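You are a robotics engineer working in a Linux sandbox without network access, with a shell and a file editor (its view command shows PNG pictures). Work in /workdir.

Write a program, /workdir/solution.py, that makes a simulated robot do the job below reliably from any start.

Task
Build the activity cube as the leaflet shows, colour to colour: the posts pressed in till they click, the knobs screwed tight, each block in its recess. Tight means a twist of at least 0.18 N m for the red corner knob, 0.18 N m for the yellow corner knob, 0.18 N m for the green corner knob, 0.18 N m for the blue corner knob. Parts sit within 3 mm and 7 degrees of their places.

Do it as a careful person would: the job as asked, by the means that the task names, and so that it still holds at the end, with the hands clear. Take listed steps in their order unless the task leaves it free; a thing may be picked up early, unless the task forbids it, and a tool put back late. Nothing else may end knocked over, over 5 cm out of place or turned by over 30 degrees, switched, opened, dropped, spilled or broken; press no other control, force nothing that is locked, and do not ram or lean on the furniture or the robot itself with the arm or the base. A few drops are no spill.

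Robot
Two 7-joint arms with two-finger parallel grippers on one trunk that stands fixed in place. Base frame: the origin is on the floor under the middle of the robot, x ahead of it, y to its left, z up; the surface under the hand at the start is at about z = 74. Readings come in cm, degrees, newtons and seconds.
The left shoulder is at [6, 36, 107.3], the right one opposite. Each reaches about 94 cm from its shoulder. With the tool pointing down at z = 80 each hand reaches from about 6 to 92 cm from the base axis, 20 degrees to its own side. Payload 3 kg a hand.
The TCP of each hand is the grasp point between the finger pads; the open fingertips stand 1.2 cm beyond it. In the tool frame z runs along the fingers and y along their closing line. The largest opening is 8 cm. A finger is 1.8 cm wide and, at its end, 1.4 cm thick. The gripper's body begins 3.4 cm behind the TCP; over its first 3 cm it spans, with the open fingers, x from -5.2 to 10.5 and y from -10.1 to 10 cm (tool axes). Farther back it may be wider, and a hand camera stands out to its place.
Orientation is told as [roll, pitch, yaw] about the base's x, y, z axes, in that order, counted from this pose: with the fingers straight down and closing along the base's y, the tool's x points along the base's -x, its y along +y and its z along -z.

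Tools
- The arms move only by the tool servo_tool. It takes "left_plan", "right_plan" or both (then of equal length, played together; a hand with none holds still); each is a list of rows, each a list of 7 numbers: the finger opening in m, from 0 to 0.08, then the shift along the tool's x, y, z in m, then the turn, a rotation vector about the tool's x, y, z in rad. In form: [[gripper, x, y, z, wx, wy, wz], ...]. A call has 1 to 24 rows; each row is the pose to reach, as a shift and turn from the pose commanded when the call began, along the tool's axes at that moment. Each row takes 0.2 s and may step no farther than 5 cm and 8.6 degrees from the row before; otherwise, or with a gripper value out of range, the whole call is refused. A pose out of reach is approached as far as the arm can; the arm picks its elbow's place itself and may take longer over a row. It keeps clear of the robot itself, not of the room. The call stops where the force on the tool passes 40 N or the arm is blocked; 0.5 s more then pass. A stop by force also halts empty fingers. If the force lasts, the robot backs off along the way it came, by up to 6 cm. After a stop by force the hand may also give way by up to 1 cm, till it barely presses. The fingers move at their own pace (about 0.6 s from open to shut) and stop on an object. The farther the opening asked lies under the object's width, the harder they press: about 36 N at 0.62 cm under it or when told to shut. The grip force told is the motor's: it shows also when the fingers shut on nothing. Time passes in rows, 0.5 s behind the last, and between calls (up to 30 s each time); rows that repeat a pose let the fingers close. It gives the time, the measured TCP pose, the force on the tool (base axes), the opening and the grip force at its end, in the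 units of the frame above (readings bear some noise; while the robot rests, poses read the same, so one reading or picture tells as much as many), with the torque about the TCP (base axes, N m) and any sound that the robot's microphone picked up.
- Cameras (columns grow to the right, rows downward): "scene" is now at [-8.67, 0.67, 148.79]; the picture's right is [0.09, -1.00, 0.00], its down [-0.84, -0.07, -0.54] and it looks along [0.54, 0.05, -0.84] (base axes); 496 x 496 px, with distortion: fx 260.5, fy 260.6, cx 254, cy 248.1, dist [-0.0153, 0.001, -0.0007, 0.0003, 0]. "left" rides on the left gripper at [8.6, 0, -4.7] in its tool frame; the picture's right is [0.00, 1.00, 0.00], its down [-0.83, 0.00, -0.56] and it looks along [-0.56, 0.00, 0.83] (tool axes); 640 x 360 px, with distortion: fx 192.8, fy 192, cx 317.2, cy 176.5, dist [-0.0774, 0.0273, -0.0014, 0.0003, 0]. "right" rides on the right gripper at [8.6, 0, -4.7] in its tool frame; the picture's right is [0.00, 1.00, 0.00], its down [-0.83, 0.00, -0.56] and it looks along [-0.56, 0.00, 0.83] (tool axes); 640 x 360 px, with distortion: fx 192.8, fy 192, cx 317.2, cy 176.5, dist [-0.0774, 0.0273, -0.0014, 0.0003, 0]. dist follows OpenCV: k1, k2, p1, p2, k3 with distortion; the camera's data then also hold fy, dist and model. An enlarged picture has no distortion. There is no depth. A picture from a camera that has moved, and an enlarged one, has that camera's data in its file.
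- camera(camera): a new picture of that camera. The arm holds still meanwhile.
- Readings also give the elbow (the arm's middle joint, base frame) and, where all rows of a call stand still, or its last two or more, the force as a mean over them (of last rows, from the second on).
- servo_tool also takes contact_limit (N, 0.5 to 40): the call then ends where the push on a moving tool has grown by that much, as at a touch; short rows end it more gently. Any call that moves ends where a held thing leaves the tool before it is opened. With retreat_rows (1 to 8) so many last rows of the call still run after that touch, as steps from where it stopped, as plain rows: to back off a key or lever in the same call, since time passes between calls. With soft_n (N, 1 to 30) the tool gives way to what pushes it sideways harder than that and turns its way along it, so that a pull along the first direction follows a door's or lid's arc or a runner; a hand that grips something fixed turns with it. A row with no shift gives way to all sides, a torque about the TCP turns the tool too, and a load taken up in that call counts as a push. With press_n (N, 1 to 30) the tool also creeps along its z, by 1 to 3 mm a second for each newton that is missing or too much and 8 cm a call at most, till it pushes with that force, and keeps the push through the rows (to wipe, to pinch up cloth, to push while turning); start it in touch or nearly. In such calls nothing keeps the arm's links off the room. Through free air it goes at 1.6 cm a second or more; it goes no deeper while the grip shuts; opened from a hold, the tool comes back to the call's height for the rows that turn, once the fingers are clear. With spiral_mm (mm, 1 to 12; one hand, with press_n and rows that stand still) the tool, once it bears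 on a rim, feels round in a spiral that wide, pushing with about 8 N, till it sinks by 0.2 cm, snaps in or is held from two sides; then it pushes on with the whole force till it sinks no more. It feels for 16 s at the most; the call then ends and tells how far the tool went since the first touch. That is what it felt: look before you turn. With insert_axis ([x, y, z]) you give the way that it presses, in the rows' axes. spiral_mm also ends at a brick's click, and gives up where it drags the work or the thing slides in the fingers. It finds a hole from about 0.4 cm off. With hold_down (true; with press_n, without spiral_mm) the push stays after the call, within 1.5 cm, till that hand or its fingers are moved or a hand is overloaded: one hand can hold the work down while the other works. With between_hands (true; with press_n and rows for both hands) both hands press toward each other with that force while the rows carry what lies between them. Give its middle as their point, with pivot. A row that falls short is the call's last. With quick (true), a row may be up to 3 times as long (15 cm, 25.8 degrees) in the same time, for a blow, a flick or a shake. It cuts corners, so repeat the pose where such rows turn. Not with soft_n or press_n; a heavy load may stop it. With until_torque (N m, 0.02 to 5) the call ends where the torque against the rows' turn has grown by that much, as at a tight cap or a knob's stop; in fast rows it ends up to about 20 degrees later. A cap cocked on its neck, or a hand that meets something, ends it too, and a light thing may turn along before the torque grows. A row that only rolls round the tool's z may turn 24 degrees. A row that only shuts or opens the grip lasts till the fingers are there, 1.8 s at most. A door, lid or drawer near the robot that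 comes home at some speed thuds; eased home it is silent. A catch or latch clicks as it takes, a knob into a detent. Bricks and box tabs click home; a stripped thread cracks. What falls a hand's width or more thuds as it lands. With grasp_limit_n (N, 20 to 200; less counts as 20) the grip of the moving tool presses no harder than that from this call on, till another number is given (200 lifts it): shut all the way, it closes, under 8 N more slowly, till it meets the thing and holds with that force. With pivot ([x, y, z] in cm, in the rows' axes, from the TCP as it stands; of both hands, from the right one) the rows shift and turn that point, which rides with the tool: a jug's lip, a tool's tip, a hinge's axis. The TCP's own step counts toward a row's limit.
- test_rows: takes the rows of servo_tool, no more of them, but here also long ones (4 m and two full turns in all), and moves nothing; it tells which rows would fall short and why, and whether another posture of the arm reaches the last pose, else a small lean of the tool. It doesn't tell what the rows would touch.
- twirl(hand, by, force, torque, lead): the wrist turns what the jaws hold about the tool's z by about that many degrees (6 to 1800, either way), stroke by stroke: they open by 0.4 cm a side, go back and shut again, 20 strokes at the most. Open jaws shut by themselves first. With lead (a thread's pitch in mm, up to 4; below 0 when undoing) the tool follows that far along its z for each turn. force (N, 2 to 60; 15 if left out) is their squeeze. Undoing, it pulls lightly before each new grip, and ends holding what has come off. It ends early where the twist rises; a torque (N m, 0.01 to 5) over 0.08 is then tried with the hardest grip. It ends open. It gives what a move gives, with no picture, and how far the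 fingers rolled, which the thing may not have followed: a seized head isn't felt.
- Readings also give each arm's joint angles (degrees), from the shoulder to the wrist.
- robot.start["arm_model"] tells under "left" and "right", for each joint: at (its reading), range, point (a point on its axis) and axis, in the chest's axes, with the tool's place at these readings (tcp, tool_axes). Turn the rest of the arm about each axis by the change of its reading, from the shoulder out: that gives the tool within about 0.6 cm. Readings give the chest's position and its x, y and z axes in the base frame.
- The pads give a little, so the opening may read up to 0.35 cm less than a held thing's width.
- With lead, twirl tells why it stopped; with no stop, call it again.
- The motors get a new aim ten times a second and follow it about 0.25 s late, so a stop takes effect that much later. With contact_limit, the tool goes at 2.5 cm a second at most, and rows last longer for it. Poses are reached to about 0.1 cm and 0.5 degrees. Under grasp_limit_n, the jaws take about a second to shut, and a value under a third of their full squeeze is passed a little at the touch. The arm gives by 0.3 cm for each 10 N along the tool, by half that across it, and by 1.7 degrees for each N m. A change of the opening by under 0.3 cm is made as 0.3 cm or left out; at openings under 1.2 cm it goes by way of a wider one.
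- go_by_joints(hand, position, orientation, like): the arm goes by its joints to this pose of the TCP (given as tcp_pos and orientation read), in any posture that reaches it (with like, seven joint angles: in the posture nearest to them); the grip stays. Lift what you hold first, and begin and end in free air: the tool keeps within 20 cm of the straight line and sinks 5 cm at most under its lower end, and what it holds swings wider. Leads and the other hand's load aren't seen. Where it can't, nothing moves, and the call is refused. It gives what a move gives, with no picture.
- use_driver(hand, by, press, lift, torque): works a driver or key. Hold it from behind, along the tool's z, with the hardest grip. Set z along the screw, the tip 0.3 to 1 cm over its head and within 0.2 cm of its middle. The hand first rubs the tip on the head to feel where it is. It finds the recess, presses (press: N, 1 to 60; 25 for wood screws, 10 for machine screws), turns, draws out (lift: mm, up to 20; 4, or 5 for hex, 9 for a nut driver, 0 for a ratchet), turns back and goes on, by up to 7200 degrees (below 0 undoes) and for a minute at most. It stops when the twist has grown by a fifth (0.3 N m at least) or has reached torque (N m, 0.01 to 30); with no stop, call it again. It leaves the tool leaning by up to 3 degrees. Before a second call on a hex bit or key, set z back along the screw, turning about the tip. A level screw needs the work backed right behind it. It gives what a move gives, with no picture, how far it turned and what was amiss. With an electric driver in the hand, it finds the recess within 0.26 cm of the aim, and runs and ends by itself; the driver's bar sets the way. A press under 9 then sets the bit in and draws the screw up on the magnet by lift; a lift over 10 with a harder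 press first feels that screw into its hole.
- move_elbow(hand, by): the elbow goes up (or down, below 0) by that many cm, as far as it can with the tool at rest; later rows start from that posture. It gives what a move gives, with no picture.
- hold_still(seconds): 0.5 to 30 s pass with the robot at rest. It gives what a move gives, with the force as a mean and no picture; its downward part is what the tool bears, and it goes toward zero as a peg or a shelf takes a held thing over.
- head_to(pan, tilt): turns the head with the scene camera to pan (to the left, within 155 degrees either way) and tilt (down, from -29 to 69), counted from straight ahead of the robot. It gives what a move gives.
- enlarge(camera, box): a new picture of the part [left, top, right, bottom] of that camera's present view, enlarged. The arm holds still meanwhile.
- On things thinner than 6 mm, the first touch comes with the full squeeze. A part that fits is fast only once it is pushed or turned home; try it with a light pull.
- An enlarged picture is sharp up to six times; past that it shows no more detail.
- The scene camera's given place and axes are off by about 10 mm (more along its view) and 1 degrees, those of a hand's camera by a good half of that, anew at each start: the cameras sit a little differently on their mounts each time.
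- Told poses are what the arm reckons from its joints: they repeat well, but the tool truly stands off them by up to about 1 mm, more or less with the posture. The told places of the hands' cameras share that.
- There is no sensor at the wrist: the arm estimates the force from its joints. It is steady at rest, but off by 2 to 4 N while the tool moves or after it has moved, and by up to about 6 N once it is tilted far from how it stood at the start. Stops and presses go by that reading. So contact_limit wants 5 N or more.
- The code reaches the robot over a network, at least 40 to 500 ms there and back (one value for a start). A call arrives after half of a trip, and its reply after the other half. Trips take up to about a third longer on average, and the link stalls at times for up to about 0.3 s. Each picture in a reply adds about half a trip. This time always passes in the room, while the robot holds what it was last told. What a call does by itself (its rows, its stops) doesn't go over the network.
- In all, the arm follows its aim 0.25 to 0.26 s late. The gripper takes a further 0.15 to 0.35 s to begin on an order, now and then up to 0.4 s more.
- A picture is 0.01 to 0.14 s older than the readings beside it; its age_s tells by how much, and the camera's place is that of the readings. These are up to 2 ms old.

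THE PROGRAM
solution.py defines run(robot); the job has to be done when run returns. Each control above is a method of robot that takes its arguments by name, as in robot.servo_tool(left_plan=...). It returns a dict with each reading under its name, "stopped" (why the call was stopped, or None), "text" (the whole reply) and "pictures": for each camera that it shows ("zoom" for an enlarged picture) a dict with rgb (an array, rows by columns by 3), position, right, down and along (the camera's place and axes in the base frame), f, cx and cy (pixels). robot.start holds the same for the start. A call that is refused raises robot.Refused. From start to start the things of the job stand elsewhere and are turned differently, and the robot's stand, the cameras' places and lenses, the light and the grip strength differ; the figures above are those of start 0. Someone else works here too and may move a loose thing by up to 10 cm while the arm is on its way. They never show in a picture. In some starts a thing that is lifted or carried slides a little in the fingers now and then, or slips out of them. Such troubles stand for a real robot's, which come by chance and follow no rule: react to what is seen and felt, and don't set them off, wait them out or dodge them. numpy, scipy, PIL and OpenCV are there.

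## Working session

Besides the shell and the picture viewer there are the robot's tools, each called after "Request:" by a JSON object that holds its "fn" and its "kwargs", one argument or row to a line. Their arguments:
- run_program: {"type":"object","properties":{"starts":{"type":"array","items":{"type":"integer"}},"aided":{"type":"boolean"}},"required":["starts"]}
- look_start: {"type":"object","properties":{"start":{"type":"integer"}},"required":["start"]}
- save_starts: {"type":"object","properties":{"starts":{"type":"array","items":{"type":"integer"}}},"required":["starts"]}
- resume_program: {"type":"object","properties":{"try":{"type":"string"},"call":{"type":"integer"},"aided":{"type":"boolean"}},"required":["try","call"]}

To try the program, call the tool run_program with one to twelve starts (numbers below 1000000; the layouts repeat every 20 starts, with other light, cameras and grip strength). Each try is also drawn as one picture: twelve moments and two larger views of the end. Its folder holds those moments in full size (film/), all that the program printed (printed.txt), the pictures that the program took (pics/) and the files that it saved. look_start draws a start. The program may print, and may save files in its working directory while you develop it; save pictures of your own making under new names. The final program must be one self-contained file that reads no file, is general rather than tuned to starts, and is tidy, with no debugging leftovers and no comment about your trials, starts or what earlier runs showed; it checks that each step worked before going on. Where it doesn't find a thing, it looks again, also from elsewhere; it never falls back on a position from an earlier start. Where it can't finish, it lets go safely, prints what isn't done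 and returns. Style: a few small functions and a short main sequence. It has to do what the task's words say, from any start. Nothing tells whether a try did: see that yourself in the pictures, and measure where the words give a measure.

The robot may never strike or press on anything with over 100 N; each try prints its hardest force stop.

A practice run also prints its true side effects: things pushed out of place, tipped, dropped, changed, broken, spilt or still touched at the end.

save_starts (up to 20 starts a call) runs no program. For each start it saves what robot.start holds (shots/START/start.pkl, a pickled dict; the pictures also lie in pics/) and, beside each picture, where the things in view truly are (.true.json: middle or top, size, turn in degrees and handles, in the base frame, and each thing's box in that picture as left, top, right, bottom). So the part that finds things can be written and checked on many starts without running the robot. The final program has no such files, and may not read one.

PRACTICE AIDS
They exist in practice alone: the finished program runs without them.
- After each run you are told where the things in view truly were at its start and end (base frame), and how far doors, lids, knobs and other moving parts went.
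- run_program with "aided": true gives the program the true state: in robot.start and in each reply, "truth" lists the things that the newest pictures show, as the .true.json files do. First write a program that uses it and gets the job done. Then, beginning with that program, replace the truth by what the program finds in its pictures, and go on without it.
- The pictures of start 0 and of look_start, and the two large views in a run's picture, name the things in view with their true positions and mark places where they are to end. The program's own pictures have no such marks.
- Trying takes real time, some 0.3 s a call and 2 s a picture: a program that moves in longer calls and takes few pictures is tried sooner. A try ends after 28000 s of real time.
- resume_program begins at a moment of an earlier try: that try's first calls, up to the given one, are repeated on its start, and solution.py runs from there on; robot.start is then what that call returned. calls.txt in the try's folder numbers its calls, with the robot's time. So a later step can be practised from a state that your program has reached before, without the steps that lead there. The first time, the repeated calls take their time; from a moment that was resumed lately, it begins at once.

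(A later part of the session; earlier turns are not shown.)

Request:
{"fn": "run_program", "kwargs": {
  "starts": [118,119,120,121,122,123,124,125,126,127,128,129]
}}

```text
start 118: the program ran to its end; ended at 1402 s after 706 calls; force stops 0; side effects: none; picture: runs/050_start118/film.png
truly, at the start (base frame, cm): cube base middle [59.0, 4.3, 75.0], turned -90.0 degrees; orange sun panel middle [61.0, -17.8, 78.6], turned -90.0 degrees; purple star panel middle [48.6, -17.8, 78.6], turned -90.0 degrees; teal raindrop panel middle [67.2, -17.8, 78.6], turned -90.0 degrees; pink heart panel middle [54.8, -17.8, 78.6], turned -90.0 degrees; cube lid middle [61.5, 30.8, 76.4], turned -90.0 degrees; red round block middle [47.6, 27.9, 75.9], turned -90.0 degrees; blue square block middle [47.6, 39.5, 75.9], turned -90.0 degrees; green triangle block middle [47.3, 34.1, 75.9], turned -60.0 degrees; yellow hexagon block middle [47.6, 22.1, 75.9], turned -90.0 degrees; red corner post middle [54.8, -28.3, 80.4], turned -90.0 degrees; red corner knob middle [61.0, -34.1, 75.4], turned -135.0 degrees; yellow corner post middle [67.2, -28.3, 80.4], turned -90.0 degrees; yellow corner knob middle [48.6, -34.1, 75.4], turned -135.0 degrees; green corner post middle [48.6, -28.3, 80.4], turned -90.0 degrees; green corner knob middle [67.2, -34.1, 75.4], turned -135.0 degrees
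truly, at the end (base frame, cm): cube base middle [59.0, 4.3, 75.0], turned -89.0 degrees; orange sun panel middle [59.5, -21.1, 77.3], turned -118.0 degrees; purple star panel middle [59.0, -2.5, 80.2], turned -179.0 degrees; teal raindrop panel middle [65.8, 4.4, 80.2], turned -89.0 degrees; pink heart panel middle [58.8, 11.1, 80.2], turned -179.0 degrees; cube lid middle [61.5, 30.8, 76.4], turned -90.0 degrees; red round block middle [47.6, 27.9, 75.9], turned -90.0 degrees; blue square block middle [47.6, 39.5, 75.9], turned -90.0 degrees; green triangle block middle [47.3, 34.1, 75.9], turned -60.0 degrees; yellow hexagon block middle [47.6, 22.1, 75.9], turned -90.0 degrees; red corner post middle [52.1, 11.0, 80.9], turned -89.0 degrees; red corner knob middle [61.0, -34.0, 75.4], turned -135.0 degrees; yellow corner post middle [52.2, -2.6, 80.9], turned -90.0 degrees; yellow corner knob middle [48.6, -34.0, 75.4], turned -135.0 degrees; green corner post middle [65.8, -2.4, 80.9], turned -89.0 degrees; green corner knob middle [67.3, -34.0, 75.4], turned -135.0 degrees
Setback: it slipped out of the fingers
Setback: the fingers did not close on it
Setback: the fingers did not close on it
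Setback: the fingers did not close on it
Setback: the fingers bumped into something
Setback: the fingers bumped into something
Setback: it cannot be stood up
Setback: it is not to be seen
Setback: it is not to be seen
Setback: it is not to be seen
Setback: it is not to be seen
Stopped, as it is not to be seen. Not done: orange panel, lid, blue knob, green knob, yellow knob, red knob, yellow block, green block, blue block, red block

start 119: the program ran to its end; ended at 550 s after 520 calls; force stops 0; side effects: none; picture: runs/050_start119/film.png
truly, at the start (base frame, cm): cube base middle [59.0, 4.3, 75.0], turned -90.0 degrees; orange sun panel middle [61.0, -17.8, 78.6], turned -90.0 degrees; purple star panel middle [48.6, -17.8, 78.6], turned -90.0 degrees; teal raindrop panel middle [67.2, -17.8, 78.6], turned -90.0 degrees; pink heart panel middle [54.8, -17.8, 78.6], turned -90.0 degrees; cube lid middle [61.5, 30.8, 76.4], turned -90.0 degrees; red round block middle [47.6, 27.9, 75.9], turned -90.0 degrees; blue square block middle [47.6, 39.5, 75.9], turned -90.0 degrees; green triangle block middle [47.3, 34.1, 75.9], turned -60.0 degrees; yellow hexagon block middle [47.6, 22.1, 75.9], turned -90.0 degrees; red corner post middle [54.8, -28.3, 80.4], turned -90.0 degrees; red corner knob middle [61.0, -34.1, 75.4], turned -135.0 degrees; yellow corner post middle [67.2, -28.3, 80.4], turned -90.0 degrees; yellow corner knob middle [48.6, -34.1, 75.4], turned -135.0 degrees; green corner post middle [48.6, -28.3, 80.4], turned -90.0 degrees; green corner knob middle [67.2, -34.1, 75.4], turned -135.0 degrees
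truly, at the end (base frame, cm): cube base middle [59.0, 4.3, 75.0], turned -90.0 degrees; orange sun panel middle [61.0, -17.8, 78.6], turned -90.0 degrees; purple star panel middle [48.6, -17.8, 78.6], turned -90.0 degrees; teal raindrop panel middle [67.2, -17.8, 78.6], turned -90.0 degrees; pink heart panel middle [54.8, -17.8, 78.6], turned -90.0 degrees; cube lid middle [61.5, 30.8, 76.4], turned -90.0 degrees; red round block middle [47.6, 27.9, 75.9], turned -90.0 degrees; blue square block middle [47.6, 39.5, 75.9], turned -90.0 degrees; green triangle block middle [47.3, 34.1, 75.9], turned -60.0 degrees; yellow hexagon block middle [47.6, 22.1, 75.9], turned -90.0 degrees; red corner post middle [59.7, -28.3, 77.1], turned -90.0 degrees; red corner knob middle [61.0, -34.1, 75.4], turned -135.0 degrees; yellow corner post middle [52.2, -2.6, 80.9], turned -90.0 degrees; yellow corner knob middle [48.6, -34.1, 75.4], turned -135.0 degrees; green corner post middle [65.8, -2.5, 80.9], turned -90.0 degrees; green corner knob middle [67.2, -34.1, 75.4], turned -135.0 degrees
Setback: it slipped out of the fingers
Setback: it cannot be made out where it fell
Setback: it is not to be seen
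Setback: it is not to be seen
Setback: it is not to be seen
Setback: it is not to be seen
Stopped, as it is not to be seen. Not done: red post, pink panel, teal panel, purple panel, orange panel, lid, blue knob, green knob, yellow knob, red knob, yellow block, green block, blue block, red block

start 120: the program ran to its end; ended at 1685 s after 642 calls; force stops 0; side effects: none; picture: runs/050_start120/film.png
truly, at the start (base frame, cm): cube base middle [44.6, 6.8, 75.0], turned -90.0 degrees; orange sun panel middle [46.9, -17.8, 78.6], turned -90.0 degrees; purple star panel middle [34.5, -17.8, 78.6], turned -90.0 degrees; teal raindrop panel middle [53.1, -17.8, 78.6], turned -90.0 degrees; pink heart panel middle [40.7, -17.8, 78.6], turned -90.0 degrees; cube lid middle [47.2, 33.3, 76.4], turned -92.0 degrees; red round block middle [33.2, 30.8, 75.9], turned -92.0 degrees; blue square block middle [33.5, 42.4, 75.9], turned -92.0 degrees; green triangle block middle [33.1, 37.1, 75.9], turned -62.0 degrees; yellow hexagon block middle [33.0, 25.0, 75.9], turned -92.0 degrees; red corner post middle [40.7, -28.3, 80.4], turned -90.0 degrees; red corner knob middle [46.9, -34.1, 75.4], turned -135.0 degrees; yellow corner post middle [53.1, -28.3, 80.4], turned -90.0 degrees; yellow corner knob middle [34.5, -34.1, 75.4], turned -135.0 degrees; green corner post middle [34.5, -28.3, 80.4], turned -90.0 degrees; green corner knob middle [53.1, -34.1, 75.4], turned -135.0 degrees
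truly, at the end (base frame, cm): cube base middle [44.6, 6.4, 75.0], turned -91.0 degrees; orange sun panel middle [37.7, 6.5, 80.2], turned -91.0 degrees; purple star panel middle [44.5, -0.4, 80.2], turned 179.0 degrees; teal raindrop panel middle [51.3, 6.3, 80.2], turned -91.0 degrees; pink heart panel middle [44.7, 13.2, 80.2], turned 179.0 degrees; cube lid middle [44.6, 6.3, 86.5], turned -91.0 degrees; red round block middle [39.6, 6.4, 86.6], turned -5.0 degrees; blue square block middle [44.5, 1.3, 86.6], turned -91.0 degrees; green triangle block middle [49.0, 6.6, 86.6], turned -61.0 degrees; yellow hexagon block middle [44.7, 11.3, 86.6], turned -91.0 degrees; red corner post middle [37.9, 13.3, 80.9], turned -91.0 degrees; red corner knob middle [37.9, 13.3, 86.9], turned -146.0 degrees; yellow corner post middle [37.6, -0.3, 80.9], turned -91.0 degrees; yellow corner knob middle [37.6, -0.3, 86.9], turned -137.0 degrees; green corner post middle [51.2, -0.6, 80.9], turned -91.0 degrees; green corner knob middle [51.2, -0.6, 86.9], turned -137.0 degrees

start 121: the program ran to its end; ended at 1838 s after 663 calls; force stops 1, the hardest at 40 N; side effects: none; picture: runs/050_start121/film.png
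truly, at the start (base frame, cm): cube base middle [55.0, 2.0, 75.0], turned -86.0 degrees; orange sun panel middle [56.8, -20.9, 78.6], turned -90.0 degrees; purple star panel middle [44.4, -20.9, 78.6], turned -90.0 degrees; teal raindrop panel middle [63.0, -20.9, 78.6], turned -90.0 degrees; pink heart panel middle [50.6, -20.9, 78.6], turned -90.0 degrees; cube lid middle [57.9, 29.0, 76.4], turned -90.0 degrees; red round block middle [44.0, 26.2, 75.9], turned -90.0 degrees; blue square block middle [44.0, 37.8, 75.9], turned -90.0 degrees; green triangle block middle [43.7, 32.5, 75.9], turned -60.0 degrees; yellow hexagon block middle [43.9, 20.4, 75.9], turned -90.0 degrees; red corner post middle [50.6, -31.4, 80.4], turned -90.0 degrees; red corner knob middle [56.8, -37.2, 75.4], turned -135.0 degrees; yellow corner post middle [63.0, -31.4, 80.4], turned -90.0 degrees; yellow corner knob middle [44.4, -37.2, 75.4], turned -135.0 degrees; green corner post middle [44.4, -31.4, 80.4], turned -90.0 degrees; green corner knob middle [63.0, -37.2, 75.4], turned -135.0 degrees
truly, at the end (base frame, cm): cube base middle [55.4, 2.0, 75.0], turned -86.0 degrees; orange sun panel middle [48.7, 1.6, 80.2], turned -86.0 degrees; purple star panel middle [56.0, -4.8, 80.2], turned -176.0 degrees; teal raindrop panel middle [62.3, 2.6, 80.2], turned -86.0 degrees; pink heart panel middle [55.0, 8.8, 80.2], turned -176.0 degrees; cube lid middle [55.5, 2.1, 86.5], turned -86.0 degrees; red round block middle [50.5, 1.7, 86.6], turned -2.0 degrees; blue square block middle [55.8, -2.9, 86.6], turned -86.0 degrees; green triangle block middle [59.9, 2.7, 86.6], turned -56.0 degrees; yellow hexagon block middle [55.1, 7.1, 86.6], turned -146.0 degrees; red corner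 post middle [48.2, 8.3, 80.9], turned -86.0 degrees; red corner knob middle [48.2, 8.3, 86.9], turned -148.0 degrees; yellow corner post middle [49.1, -5.3, 80.9], turned -86.0 degrees; yellow corner knob middle [49.1, -5.3, 86.9], turned -153.0 degrees; green corner post middle [62.7, -4.3, 80.9], turned -86.0 degrees; green corner knob middle [62.7, -4.3, 86.9], turned -148.0 degrees

start 122: the program ran to its end; ended at 1772 s after 659 calls; force stops 1, the hardest at 40 N; side effects: none; picture: runs/050_start122/film.png
truly, at the start (base frame, cm): cube base middle [55.4, 7.8, 75.0], turned -90.0 degrees; orange sun panel middle [57.5, -14.2, 78.6], turned -90.0 degrees; purple star panel middle [45.1, -14.2, 78.6], turned -90.0 degrees; teal raindrop panel middle [63.7, -14.2, 78.6], turned -90.0 degrees; pink heart panel middle [51.3, -14.2, 78.6], turned -90.0 degrees; cube lid middle [58.0, 34.3, 76.4], turned -90.0 degrees; red round block middle [44.1, 31.4, 75.9], turned -90.0 degrees; blue square block middle [44.1, 43.0, 75.9], turned -90.0 degrees; green triangle block middle [43.8, 37.7, 75.9], turned -60.0 degrees; yellow hexagon block middle [44.1, 25.6, 75.9], turned -90.0 degrees; red corner post middle [51.3, -24.7, 80.4], turned -90.0 degrees; red corner knob middle [57.5, -30.5, 75.4], turned -135.0 degrees; yellow corner post middle [63.7, -24.7, 80.4], turned -90.0 degrees; yellow corner knob middle [45.1, -30.5, 75.4], turned -135.0 degrees; green corner post middle [45.1, -24.7, 80.4], turned -90.0 degrees; green corner knob middle [63.7, -30.5, 75.4], turned -135.0 degrees
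truly, at the end (base frame, cm): cube base middle [55.1, 7.5, 75.0], turned -90.0 degrees; orange sun panel middle [48.3, 7.5, 80.2], turned -90.0 degrees; purple star panel middle [55.1, 0.7, 80.2], turned 180.0 degrees; teal raindrop panel middle [61.9, 7.4, 80.2], turned -90.0 degrees; pink heart panel middle [55.1, 14.3, 80.2], turned 180.0 degrees; cube lid middle [55.2, 7.5, 86.5], turned -90.0 degrees; red round block middle [50.2, 7.5, 86.6], turned -5.0 degrees; blue square block middle [55.2, 2.5, 86.6], turned -90.0 degrees; green triangle block middle [59.7, 7.9, 86.6], turned -60.0 degrees; yellow hexagon block middle [55.3, 12.5, 86.6], turned -91.0 degrees; red corner post middle [48.4, 14.3, 80.9], turned -90.0 degrees; red corner knob middle [48.4, 14.3, 86.9], turned -145.0 degrees; yellow corner post middle [48.3, 0.7, 80.9], turned -91.0 degrees; yellow corner knob middle [48.3, 0.7, 86.9], turned -143.0 degrees; green corner post middle [61.9, 0.7, 80.9], turned -90.0 degrees; green corner knob middle [61.9, 0.7, 86.9], turned -152.0 degrees
Setback: it slipped out of the fingers

start 123: the program ran to its end; ended at 1998 s after 665 calls; force stops 0; side effects: none; picture: runs/050_start123/film.png
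truly, at the start (base frame, cm): cube base middle [62.2, 3.9, 75.0], turned -91.0 degrees; orange sun panel middle [64.6, -21.3, 78.6], turned -90.0 degrees; purple star panel middle [52.2, -21.3, 78.6], turned -90.0 degrees; teal raindrop panel middle [70.8, -21.3, 78.6], turned -90.0 degrees; pink heart panel middle [58.4, -21.3, 78.6], turned -90.0 degrees; cube lid middle [64.8, 30.1, 76.4], turned -90.0 degrees; red round block middle [50.8, 27.3, 75.9], turned -90.0 degrees; blue square block middle [50.9, 38.9, 75.9], turned -90.0 degrees; green triangle block middle [50.6, 33.5, 75.9], turned -60.0 degrees; yellow hexagon block middle [50.8, 21.5, 75.9], turned -90.0 degrees; red corner post middle [58.4, -31.8, 80.4], turned -90.0 degrees; red corner knob middle [64.6, -37.6, 75.4], turned -135.0 degrees; yellow corner post middle [70.8, -31.8, 80.4], turned -90.0 degrees; yellow corner knob middle [52.2, -37.6, 75.4], turned -135.0 degrees; green corner post middle [52.2, -31.8, 80.4], turned -90.0 degrees; green corner knob middle [70.8, -37.6, 75.4], turned -135.0 degrees
truly, at the end (base frame, cm): cube base middle [60.9, 4.0, 75.0], turned -92.0 degrees; orange sun panel middle [54.2, 4.3, 80.2], turned -92.0 degrees; purple star panel middle [60.6, -2.8, 80.2], turned 178.0 degrees; teal raindrop panel middle [67.8, 3.8, 80.2], turned -92.0 degrees; pink heart panel middle [61.2, 10.8, 80.2], turned 178.0 degrees; cube lid middle [60.9, 4.1, 86.5], turned -92.0 degrees; red round block middle [56.0, 4.2, 86.6], turned -3.0 degrees; blue square block middle [60.7, -0.9, 86.6], turned -92.0 degrees; green triangle block middle [65.3, 4.3, 86.6], turned -62.0 degrees; yellow hexagon block middle [61.1, 9.0, 86.6], turned -92.0 degrees; red corner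 post middle [54.4, 11.0, 80.9], turned -92.0 degrees; red corner knob middle [54.4, 11.0, 86.9], turned -157.0 degrees; yellow corner post middle [53.9, -2.6, 80.9], turned -92.0 degrees; yellow corner knob middle [53.9, -2.6, 86.9], turned -155.0 degrees; green corner post middle [67.5, -3.0, 80.9], turned -92.0 degrees; green corner knob middle [67.5, -3.0, 86.9], turned -151.0 degrees
Setback: it slipped out of the fingers

start 124: the program ran to its end; ended at 1774 s after 653 calls; force stops 0; side effects: none; picture: runs/050_start124/film.png
truly, at the start (base frame, cm): cube base middle [59.0, -2.8, 75.0], turned -90.0 degrees; orange sun panel middle [60.2, -24.5, 78.6], turned -90.0 degrees; purple star panel middle [47.8, -24.6, 78.6], turned -90.0 degrees; teal raindrop panel middle [66.4, -24.5, 78.6], turned -90.0 degrees; pink heart panel middle [54.0, -24.6, 78.6], turned -90.0 degrees; cube lid middle [61.5, 26.3, 76.4], turned -94.0 degrees; red round block middle [47.4, 24.3, 75.9], turned -94.0 degrees; blue square block middle [48.2, 35.9, 75.9], turned -94.0 degrees; green triangle block middle [47.6, 30.6, 75.9], turned -64.0 degrees; yellow hexagon block middle [47.0, 18.5, 75.9], turned -94.0 degrees; red corner post middle [54.0, -35.1, 80.4], turned -90.0 degrees; red corner knob middle [60.3, -40.8, 75.4], turned -135.0 degrees; yellow corner post middle [66.4, -35.0, 80.4], turned -90.0 degrees; yellow corner knob middle [47.9, -40.9, 75.4], turned -135.0 degrees; green corner post middle [47.8, -35.1, 80.4], turned -90.0 degrees; green corner knob middle [66.5, -40.8, 75.4], turned -135.0 degrees
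truly, at the end (base frame, cm): cube base middle [58.6, -3.1, 75.0], turned -91.0 degrees; orange sun panel middle [51.8, -3.1, 80.2], turned -91.0 degrees; purple star panel middle [58.4, -9.9, 80.2], turned 179.0 degrees; teal raindrop panel middle [65.3, -3.2, 80.2], turned -91.0 degrees; pink heart panel middle [58.6, 3.6, 80.2], turned 179.0 degrees; cube lid middle [58.6, -3.1, 86.5], turned -91.0 degrees; red round block middle [53.6, -3.0, 86.6], turned -4.0 degrees; blue square block middle [58.6, -8.1, 86.6], turned -91.0 degrees; green triangle block middle [63.0, -2.7, 86.6], turned -61.0 degrees; yellow hexagon block middle [58.7, 1.9, 86.6], turned -91.0 degrees; red corner post middle [51.8, 3.7, 80.9], turned -91.0 degrees; red corner knob middle [51.8, 3.7, 86.9], turned -143.0 degrees; yellow corner post middle [51.7, -9.9, 80.9], turned -91.0 degrees; yellow corner knob middle [51.7, -9.9, 86.9], turned -139.0 degrees; green corner post middle [65.3, -10.0, 80.9], turned -91.0 degrees; green corner knob middle [65.3, -10.0, 86.9], turned -143.0 degrees

start 125: the program ran to its end; ended at 1711 s after 663 calls; force stops 0; side effects: none; picture: runs/050_start125/film.png
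truly, at the start (base frame, cm): cube base middle [59.0, 11.3, 75.0], turned -90.0 degrees; orange sun panel middle [60.8, -10.5, 78.6], turned -90.0 degrees; purple star panel middle [48.4, -10.4, 78.6], turned -90.0 degrees; teal raindrop panel middle [67.0, -10.5, 78.6], turned -90.0 degrees; pink heart panel middle [54.6, -10.5, 78.6], turned -90.0 degrees; cube lid middle [61.5, 37.8, 76.4], turned -90.0 degrees; red round block middle [47.6, 34.9, 75.9], turned -90.0 degrees; blue square block middle [47.6, 46.5, 75.9], turned -90.0 degrees; green triangle block middle [47.3, 41.2, 75.9], turned -60.0 degrees; yellow hexagon block middle [47.6, 29.1, 75.9], turned -90.0 degrees; red corner post middle [54.5, -21.0, 80.4], turned -90.0 degrees; red corner knob middle [60.7, -26.8, 75.4], turned -135.0 degrees; yellow corner post middle [66.9, -21.0, 80.4], turned -90.0 degrees; yellow corner knob middle [48.3, -26.7, 75.4], turned -135.0 degrees; green corner post middle [48.3, -20.9, 80.4], turned -90.0 degrees; green corner knob middle [66.9, -26.8, 75.4], turned -135.0 degrees
truly, at the end (base frame, cm): cube base middle [54.3, 11.2, 75.0], turned -90.0 degrees; orange sun panel middle [47.6, 11.2, 80.2], turned -90.0 degrees; purple star panel middle [54.4, 4.4, 80.2], turned 180.0 degrees; teal raindrop panel middle [61.2, 11.2, 80.2], turned -90.0 degrees; pink heart panel middle [54.4, 18.0, 80.2], turned 180.0 degrees; cube lid middle [54.4, 11.2, 86.5], turned -91.0 degrees; red round block middle [49.4, 11.3, 86.6], turned -7.0 degrees; blue square block middle [54.3, 6.3, 86.6], turned -91.0 degrees; green triangle block middle [58.8, 11.5, 86.6], turned -60.0 degrees; yellow hexagon block middle [54.4, 16.2, 86.6], turned -30.0 degrees; red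 corner post middle [47.6, 18.1, 80.9], turned -90.0 degrees; red corner knob middle [47.6, 18.1, 86.9], turned -142.0 degrees; yellow corner post middle [47.5, 4.5, 80.9], turned -90.0 degrees; yellow corner knob middle [47.5, 4.5, 86.9], turned -138.0 degrees; green corner post middle [61.1, 4.4, 80.9], turned -91.0 degrees; green corner knob middle [61.1, 4.4, 86.9], turned 54.0 degrees
Setback: it slipped out of the fingers

start 126: the program ran to its end; ended at 1701 s after 647 calls; force stops 0; side effects: none; picture: runs/050_start126/film.png
truly, at the start (base frame, cm): cube base middle [59.5, 0.6, 75.0], turned -84.0 degrees; orange sun panel middle [61.0, -24.8, 78.6], turned -90.0 degrees; purple star panel middle [48.6, -24.8, 78.6], turned -90.0 degrees; teal raindrop panel middle [67.2, -24.8, 78.6], turned -90.0 degrees; pink heart panel middle [54.8, -24.8, 78.6], turned -90.0 degrees; cube lid middle [61.5, 27.4, 76.4], turned -89.0 degrees; red round block middle [47.6, 24.3, 75.9], turned -89.0 degrees; blue square block middle [47.4, 35.9, 75.9], turned -89.0 degrees; green triangle block middle [47.2, 30.5, 75.9], turned -59.0 degrees; yellow hexagon block middle [47.7, 18.5, 75.9], turned -89.0 degrees; red corner post middle [54.8, -35.3, 80.4], turned -90.0 degrees; red corner knob middle [61.0, -41.1, 75.4], turned -135.0 degrees; yellow corner post middle [67.2, -35.3, 80.4], turned -90.0 degrees; yellow corner knob middle [48.6, -41.1, 75.4], turned -135.0 degrees; green corner post middle [48.6, -35.3, 80.4], turned -90.0 degrees; green corner knob middle [67.2, -41.1, 75.4], turned -135.0 degrees
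truly, at the end (base frame, cm): cube base middle [59.2, 0.4, 75.0], turned -84.0 degrees; orange sun panel middle [52.4, -0.2, 80.2], turned -85.0 degrees; purple star panel middle [59.8, -6.3, 80.2], turned -175.0 degrees; teal raindrop panel middle [66.0, 1.1, 80.2], turned -85.0 degrees; pink heart panel middle [58.5, 7.2, 80.2], turned -174.0 degrees; cube lid middle [59.2, 0.4, 86.5], turned -85.0 degrees; red round block middle [54.3, 0.0, 86.6], turned 2.0 degrees; blue square block middle [59.7, -4.5, 86.6], turned -85.0 degrees; green triangle block middle [63.7, 0.4, 86.6], turned 66.0 degrees; yellow hexagon block middle [58.8, 5.4, 86.6], turned -85.0 degrees; red corner post middle [51.8, 6.6, 80.9], turned -85.0 degrees; red corner knob middle [51.8, 6.6, 86.9], turned -145.0 degrees; yellow corner post middle [53.1, -7.0, 80.9], turned -84.0 degrees; yellow corner knob middle [53.1, -7.0, 86.9], turned -139.0 degrees; green corner post middle [66.6, -5.7, 80.9], turned -84.0 degrees; green corner knob middle [66.6, -5.7, 86.9], turned -146.0 degrees

start 127: the program ran to its end; ended at 1753 s after 663 calls; force stops 0; side effects: none; picture: runs/050_start127/film.png
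truly, at the start (base frame, cm): cube base middle [60.6, 3.3, 75.0], turned -66.0 degrees; orange sun panel middle [64.6, -21.3, 78.6], turned -90.0 degrees; purple star panel middle [52.2, -21.3, 78.6], turned -90.0 degrees; teal raindrop panel middle [70.8, -21.3, 78.6], turned -90.0 degrees; pink heart panel middle [58.4, -21.3, 78.6], turned -90.0 degrees; cube lid middle [64.9, 30.7, 76.4], turned -92.0 degrees; red round block middle [50.9, 28.1, 75.9], turned -92.0 degrees; blue square block middle [51.2, 39.7, 75.9], turned -92.0 degrees; green triangle block middle [50.8, 34.4, 75.9], turned -62.0 degrees; yellow hexagon block middle [50.7, 22.3, 75.9], turned -92.0 degrees; red corner post middle [58.4, -31.8, 80.4], turned -90.0 degrees; red corner knob middle [64.6, -37.6, 75.4], turned -135.0 degrees; yellow corner post middle [70.8, -31.8, 80.4], turned -90.0 degrees; yellow corner knob middle [52.2, -37.6, 75.4], turned -135.0 degrees; green corner post middle [52.2, -31.8, 80.4], turned -90.0 degrees; green corner knob middle [70.8, -37.6, 75.4], turned -135.0 degrees
truly, at the end (base frame, cm): cube base middle [59.9, 3.4, 75.0], turned -67.0 degrees; orange sun panel middle [53.6, 0.7, 80.2], turned -67.0 degrees; purple star panel middle [62.6, -2.9, 80.2], turned -157.0 degrees; teal raindrop panel middle [66.2, 6.1, 80.2], turned -67.0 degrees; pink heart panel middle [57.3, 9.6, 80.2], turned -157.0 degrees; cube lid middle [59.9, 3.4, 86.5], turned -67.0 degrees; red round block middle [55.3, 1.4, 86.6], turned -1.0 degrees; blue square block middle [61.9, -1.1, 86.6], turned -67.0 degrees; green triangle block middle [63.8, 5.5, 86.6], turned -37.0 degrees; yellow hexagon block middle [58.0, 7.9, 86.6], turned -127.0 degrees; red corner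 post middle [51.0, 6.9, 80.9], turned -67.0 degrees; red corner knob middle [51.0, 6.9, 86.9], turned -159.0 degrees; yellow corner post middle [56.4, -5.6, 80.9], turned -67.0 degrees; yellow corner knob middle [56.4, -5.6, 86.9], turned -165.0 degrees; green corner post middle [68.9, -0.2, 80.9], turned -67.0 degrees; green corner knob middle [68.9, -0.2, 86.9], turned -152.0 degrees

start 128: the program ran to its end; ended at 2057 s after 667 calls; force stops 1, the hardest at 40 N; side effects: none; picture: runs/050_start128/film.png
truly, at the start (base frame, cm): cube base middle [62.4, 8.0, 75.0], turned -95.0 degrees; orange sun panel middle [64.6, -14.2, 78.6], turned -90.0 degrees; purple star panel middle [52.2, -14.2, 78.6], turned -90.0 degrees; teal raindrop panel middle [70.8, -14.2, 78.6], turned -90.0 degrees; pink heart panel middle [58.4, -14.2, 78.6], turned -90.0 degrees; cube lid middle [64.6, 34.8, 76.4], turned -93.0 degrees; red round block middle [50.5, 32.5, 75.9], turned -93.0 degrees; blue square block middle [51.1, 44.1, 75.9], turned -93.0 degrees; green triangle block middle [50.6, 38.8, 75.9], turned -63.0 degrees; yellow hexagon block middle [50.3, 26.7, 75.9], turned -93.0 degrees; red corner post middle [58.4, -24.7, 80.4], turned -90.0 degrees; red corner knob middle [64.6, -30.5, 75.4], turned -135.0 degrees; yellow corner post middle [70.8, -24.7, 80.4], turned -90.0 degrees; yellow corner knob middle [52.2, -30.5, 75.4], turned -135.0 degrees; green corner post middle [52.2, -24.7, 80.4], turned -90.0 degrees; green corner knob middle [70.8, -30.5, 75.4], turned -135.0 degrees
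truly, at the end (base frame, cm): cube base middle [56.8, 7.7, 75.0], turned -94.0 degrees; orange sun panel middle [50.1, 8.2, 80.2], turned -94.0 degrees; purple star panel middle [56.3, 1.0, 80.2], turned 176.0 degrees; teal raindrop panel middle [63.6, 7.2, 80.2], turned -94.0 degrees; pink heart panel middle [57.4, 14.5, 80.2], turned 176.0 degrees; cube lid middle [56.8, 7.7, 86.5], turned -95.0 degrees; red round block middle [51.9, 8.1, 86.6], turned -5.0 degrees; blue square block middle [56.4, 2.7, 86.6], turned -95.0 degrees; green triangle block middle [61.3, 7.7, 86.6], turned -65.0 degrees; yellow hexagon block middle [57.2, 12.6, 86.6], turned -94.0 degrees; red corner post middle [50.6, 15.0, 80.9], turned -94.0 degrees; red corner knob middle [50.6, 15.0, 86.9], turned -149.0 degrees; yellow corner post middle [49.5, 1.4, 80.9], turned -95.0 degrees; yellow corner knob middle [49.5, 1.4, 86.9], turned -145.0 degrees; green corner post middle [63.1, 0.4, 80.9], turned -94.0 degrees; green corner knob middle [63.1, 0.4, 86.9], turned -151.0 degrees

start 129: the program ran to its end; ended at 1754 s after 655 calls; force stops 1, the hardest at 40 N; side effects: none; picture: runs/050_start129/film.png
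truly, at the start (base frame, cm): cube base middle [65.7, 5.2, 75.0], turned -90.0 degrees; orange sun panel middle [68.1, -17.8, 78.6], turned -90.0 degrees; purple star panel middle [55.7, -17.8, 78.6], turned -90.0 degrees; teal raindrop panel middle [74.3, -17.7, 78.6], turned -90.0 degrees; pink heart panel middle [61.9, -17.8, 78.6], turned -90.0 degrees; cube lid middle [68.3, 31.2, 76.4], turned -89.0 degrees; red round block middle [54.4, 28.1, 75.9], turned -89.0 degrees; blue square block middle [54.3, 39.7, 75.9], turned -89.0 degrees; green triangle block middle [54.1, 34.4, 75.9], turned -59.0 degrees; yellow hexagon block middle [54.5, 22.3, 75.9], turned -89.0 degrees; red corner post middle [61.9, -28.3, 80.4], turned -90.0 degrees; red corner knob middle [68.1, -34.1, 75.4], turned -135.0 degrees; yellow corner post middle [74.3, -28.2, 80.4], turned -90.0 degrees; yellow corner knob middle [55.7, -34.1, 75.4], turned -135.0 degrees; green corner post middle [55.7, -28.3, 80.4], turned -90.0 degrees; green corner knob middle [74.3, -34.0, 75.4], turned -135.0 degrees
truly, at the end (base frame, cm): cube base middle [59.9, 5.0, 75.0], turned -91.0 degrees; orange sun panel middle [53.1, 5.1, 80.2], turned -91.0 degrees; purple star panel middle [59.9, -1.8, 80.2], turned 179.0 degrees; teal raindrop panel middle [66.7, 4.9, 80.2], turned -91.0 degrees; pink heart panel middle [60.0, 11.8, 80.2], turned 179.0 degrees; cube lid middle [59.9, 5.1, 86.5], turned -91.0 degrees; red round block middle [54.8, 5.1, 86.6], turned -3.0 degrees; blue square block middle [59.8, 0.1, 86.6], turned -91.0 degrees; green triangle block middle [64.3, 4.6, 86.6], turned 59.0 degrees; yellow hexagon block middle [59.9, 10.0, 86.6], turned -91.0 degrees; red corner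 post middle [53.2, 11.9, 80.9], turned -91.0 degrees; red corner knob middle [53.2, 11.9, 86.9], turned -153.0 degrees; yellow corner post middle [53.0, -1.7, 80.9], turned -91.0 degrees; yellow corner knob middle [53.0, -1.7, 86.9], turned -160.0 degrees; green corner post middle [66.6, -1.9, 80.9], turned -91.0 degrees; green corner knob middle [66.6, -1.9, 86.9], turned -152.0 degrees
```

```bash
cd /workdir; ls runs/050_start119 runs/050_start119/pics | head -20; ls runs/050_start119/pics | wc -l; tail -50 runs/050_start119/calls.txt | cut -c1-150
```

```text
runs/050_start119:
calls.txt
film
film.png
pics
printed.txt
solution.py

runs/050_start119/pics:
000_left.json
000_left.png
000_right.json
000_right.png
000_scene.json
000_scene.png
002_scene.json
002_scene.png
010_zoom.json
010_zoom.png
011_zoom.json
536
471 516.2 s go_by_joints
472 516.2 s enlarge
473 516.4 s enlarge
474 516.6 s enlarge
475 516.8 s enlarge
476 516.9 s enlarge
477 517.1 s enlarge
478 517.3 s enlarge
479 517.5 s enlarge
480 519.8 s servo_tool
481 519.8 s enlarge
482 522.0 s servo_tool
483 522.1 s enlarge
484 523.6 s servo_tool
485 523.7 s test_rows
486 525.5 s servo_tool
487 526.3 s go_by_joints
488 526.3 s enlarge
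489 526.5 s enlarge
490 526.7 s enlarge
491 526.9 s enlarge
492 527.1 s enlarge
493 527.3 s enlarge
494 527.5 s enlarge
495 527.6 s enlarge
496 530.1 s servo_tool
497 530.2 s enlarge
498 532.1 s servo_tool
499 532.2 s enlarge
500 534.0 s servo_tool
501 534.2 s test_rows
502 536.4 s servo_tool
503 537.2 s go_by_joints
504 537.3 s enlarge
505 537.5 s enlarge
506 537.6 s enlarge
507 537.8 s enlarge
508 538.0 s enlarge
509 538.2 s enlarge
510 538.4 s enlarge
511 538.5 s enlarge
512 540.8 s servo_tool
513 540.9 s enlarge
514 543.1 s servo_tool
515 543.1 s enlarge
516 545.7 s servo_tool
517 546.7 s servo_tool
518 546.7 s test_rows
519 548.9 s servo_tool
520 549.7 s go_by_joints
```

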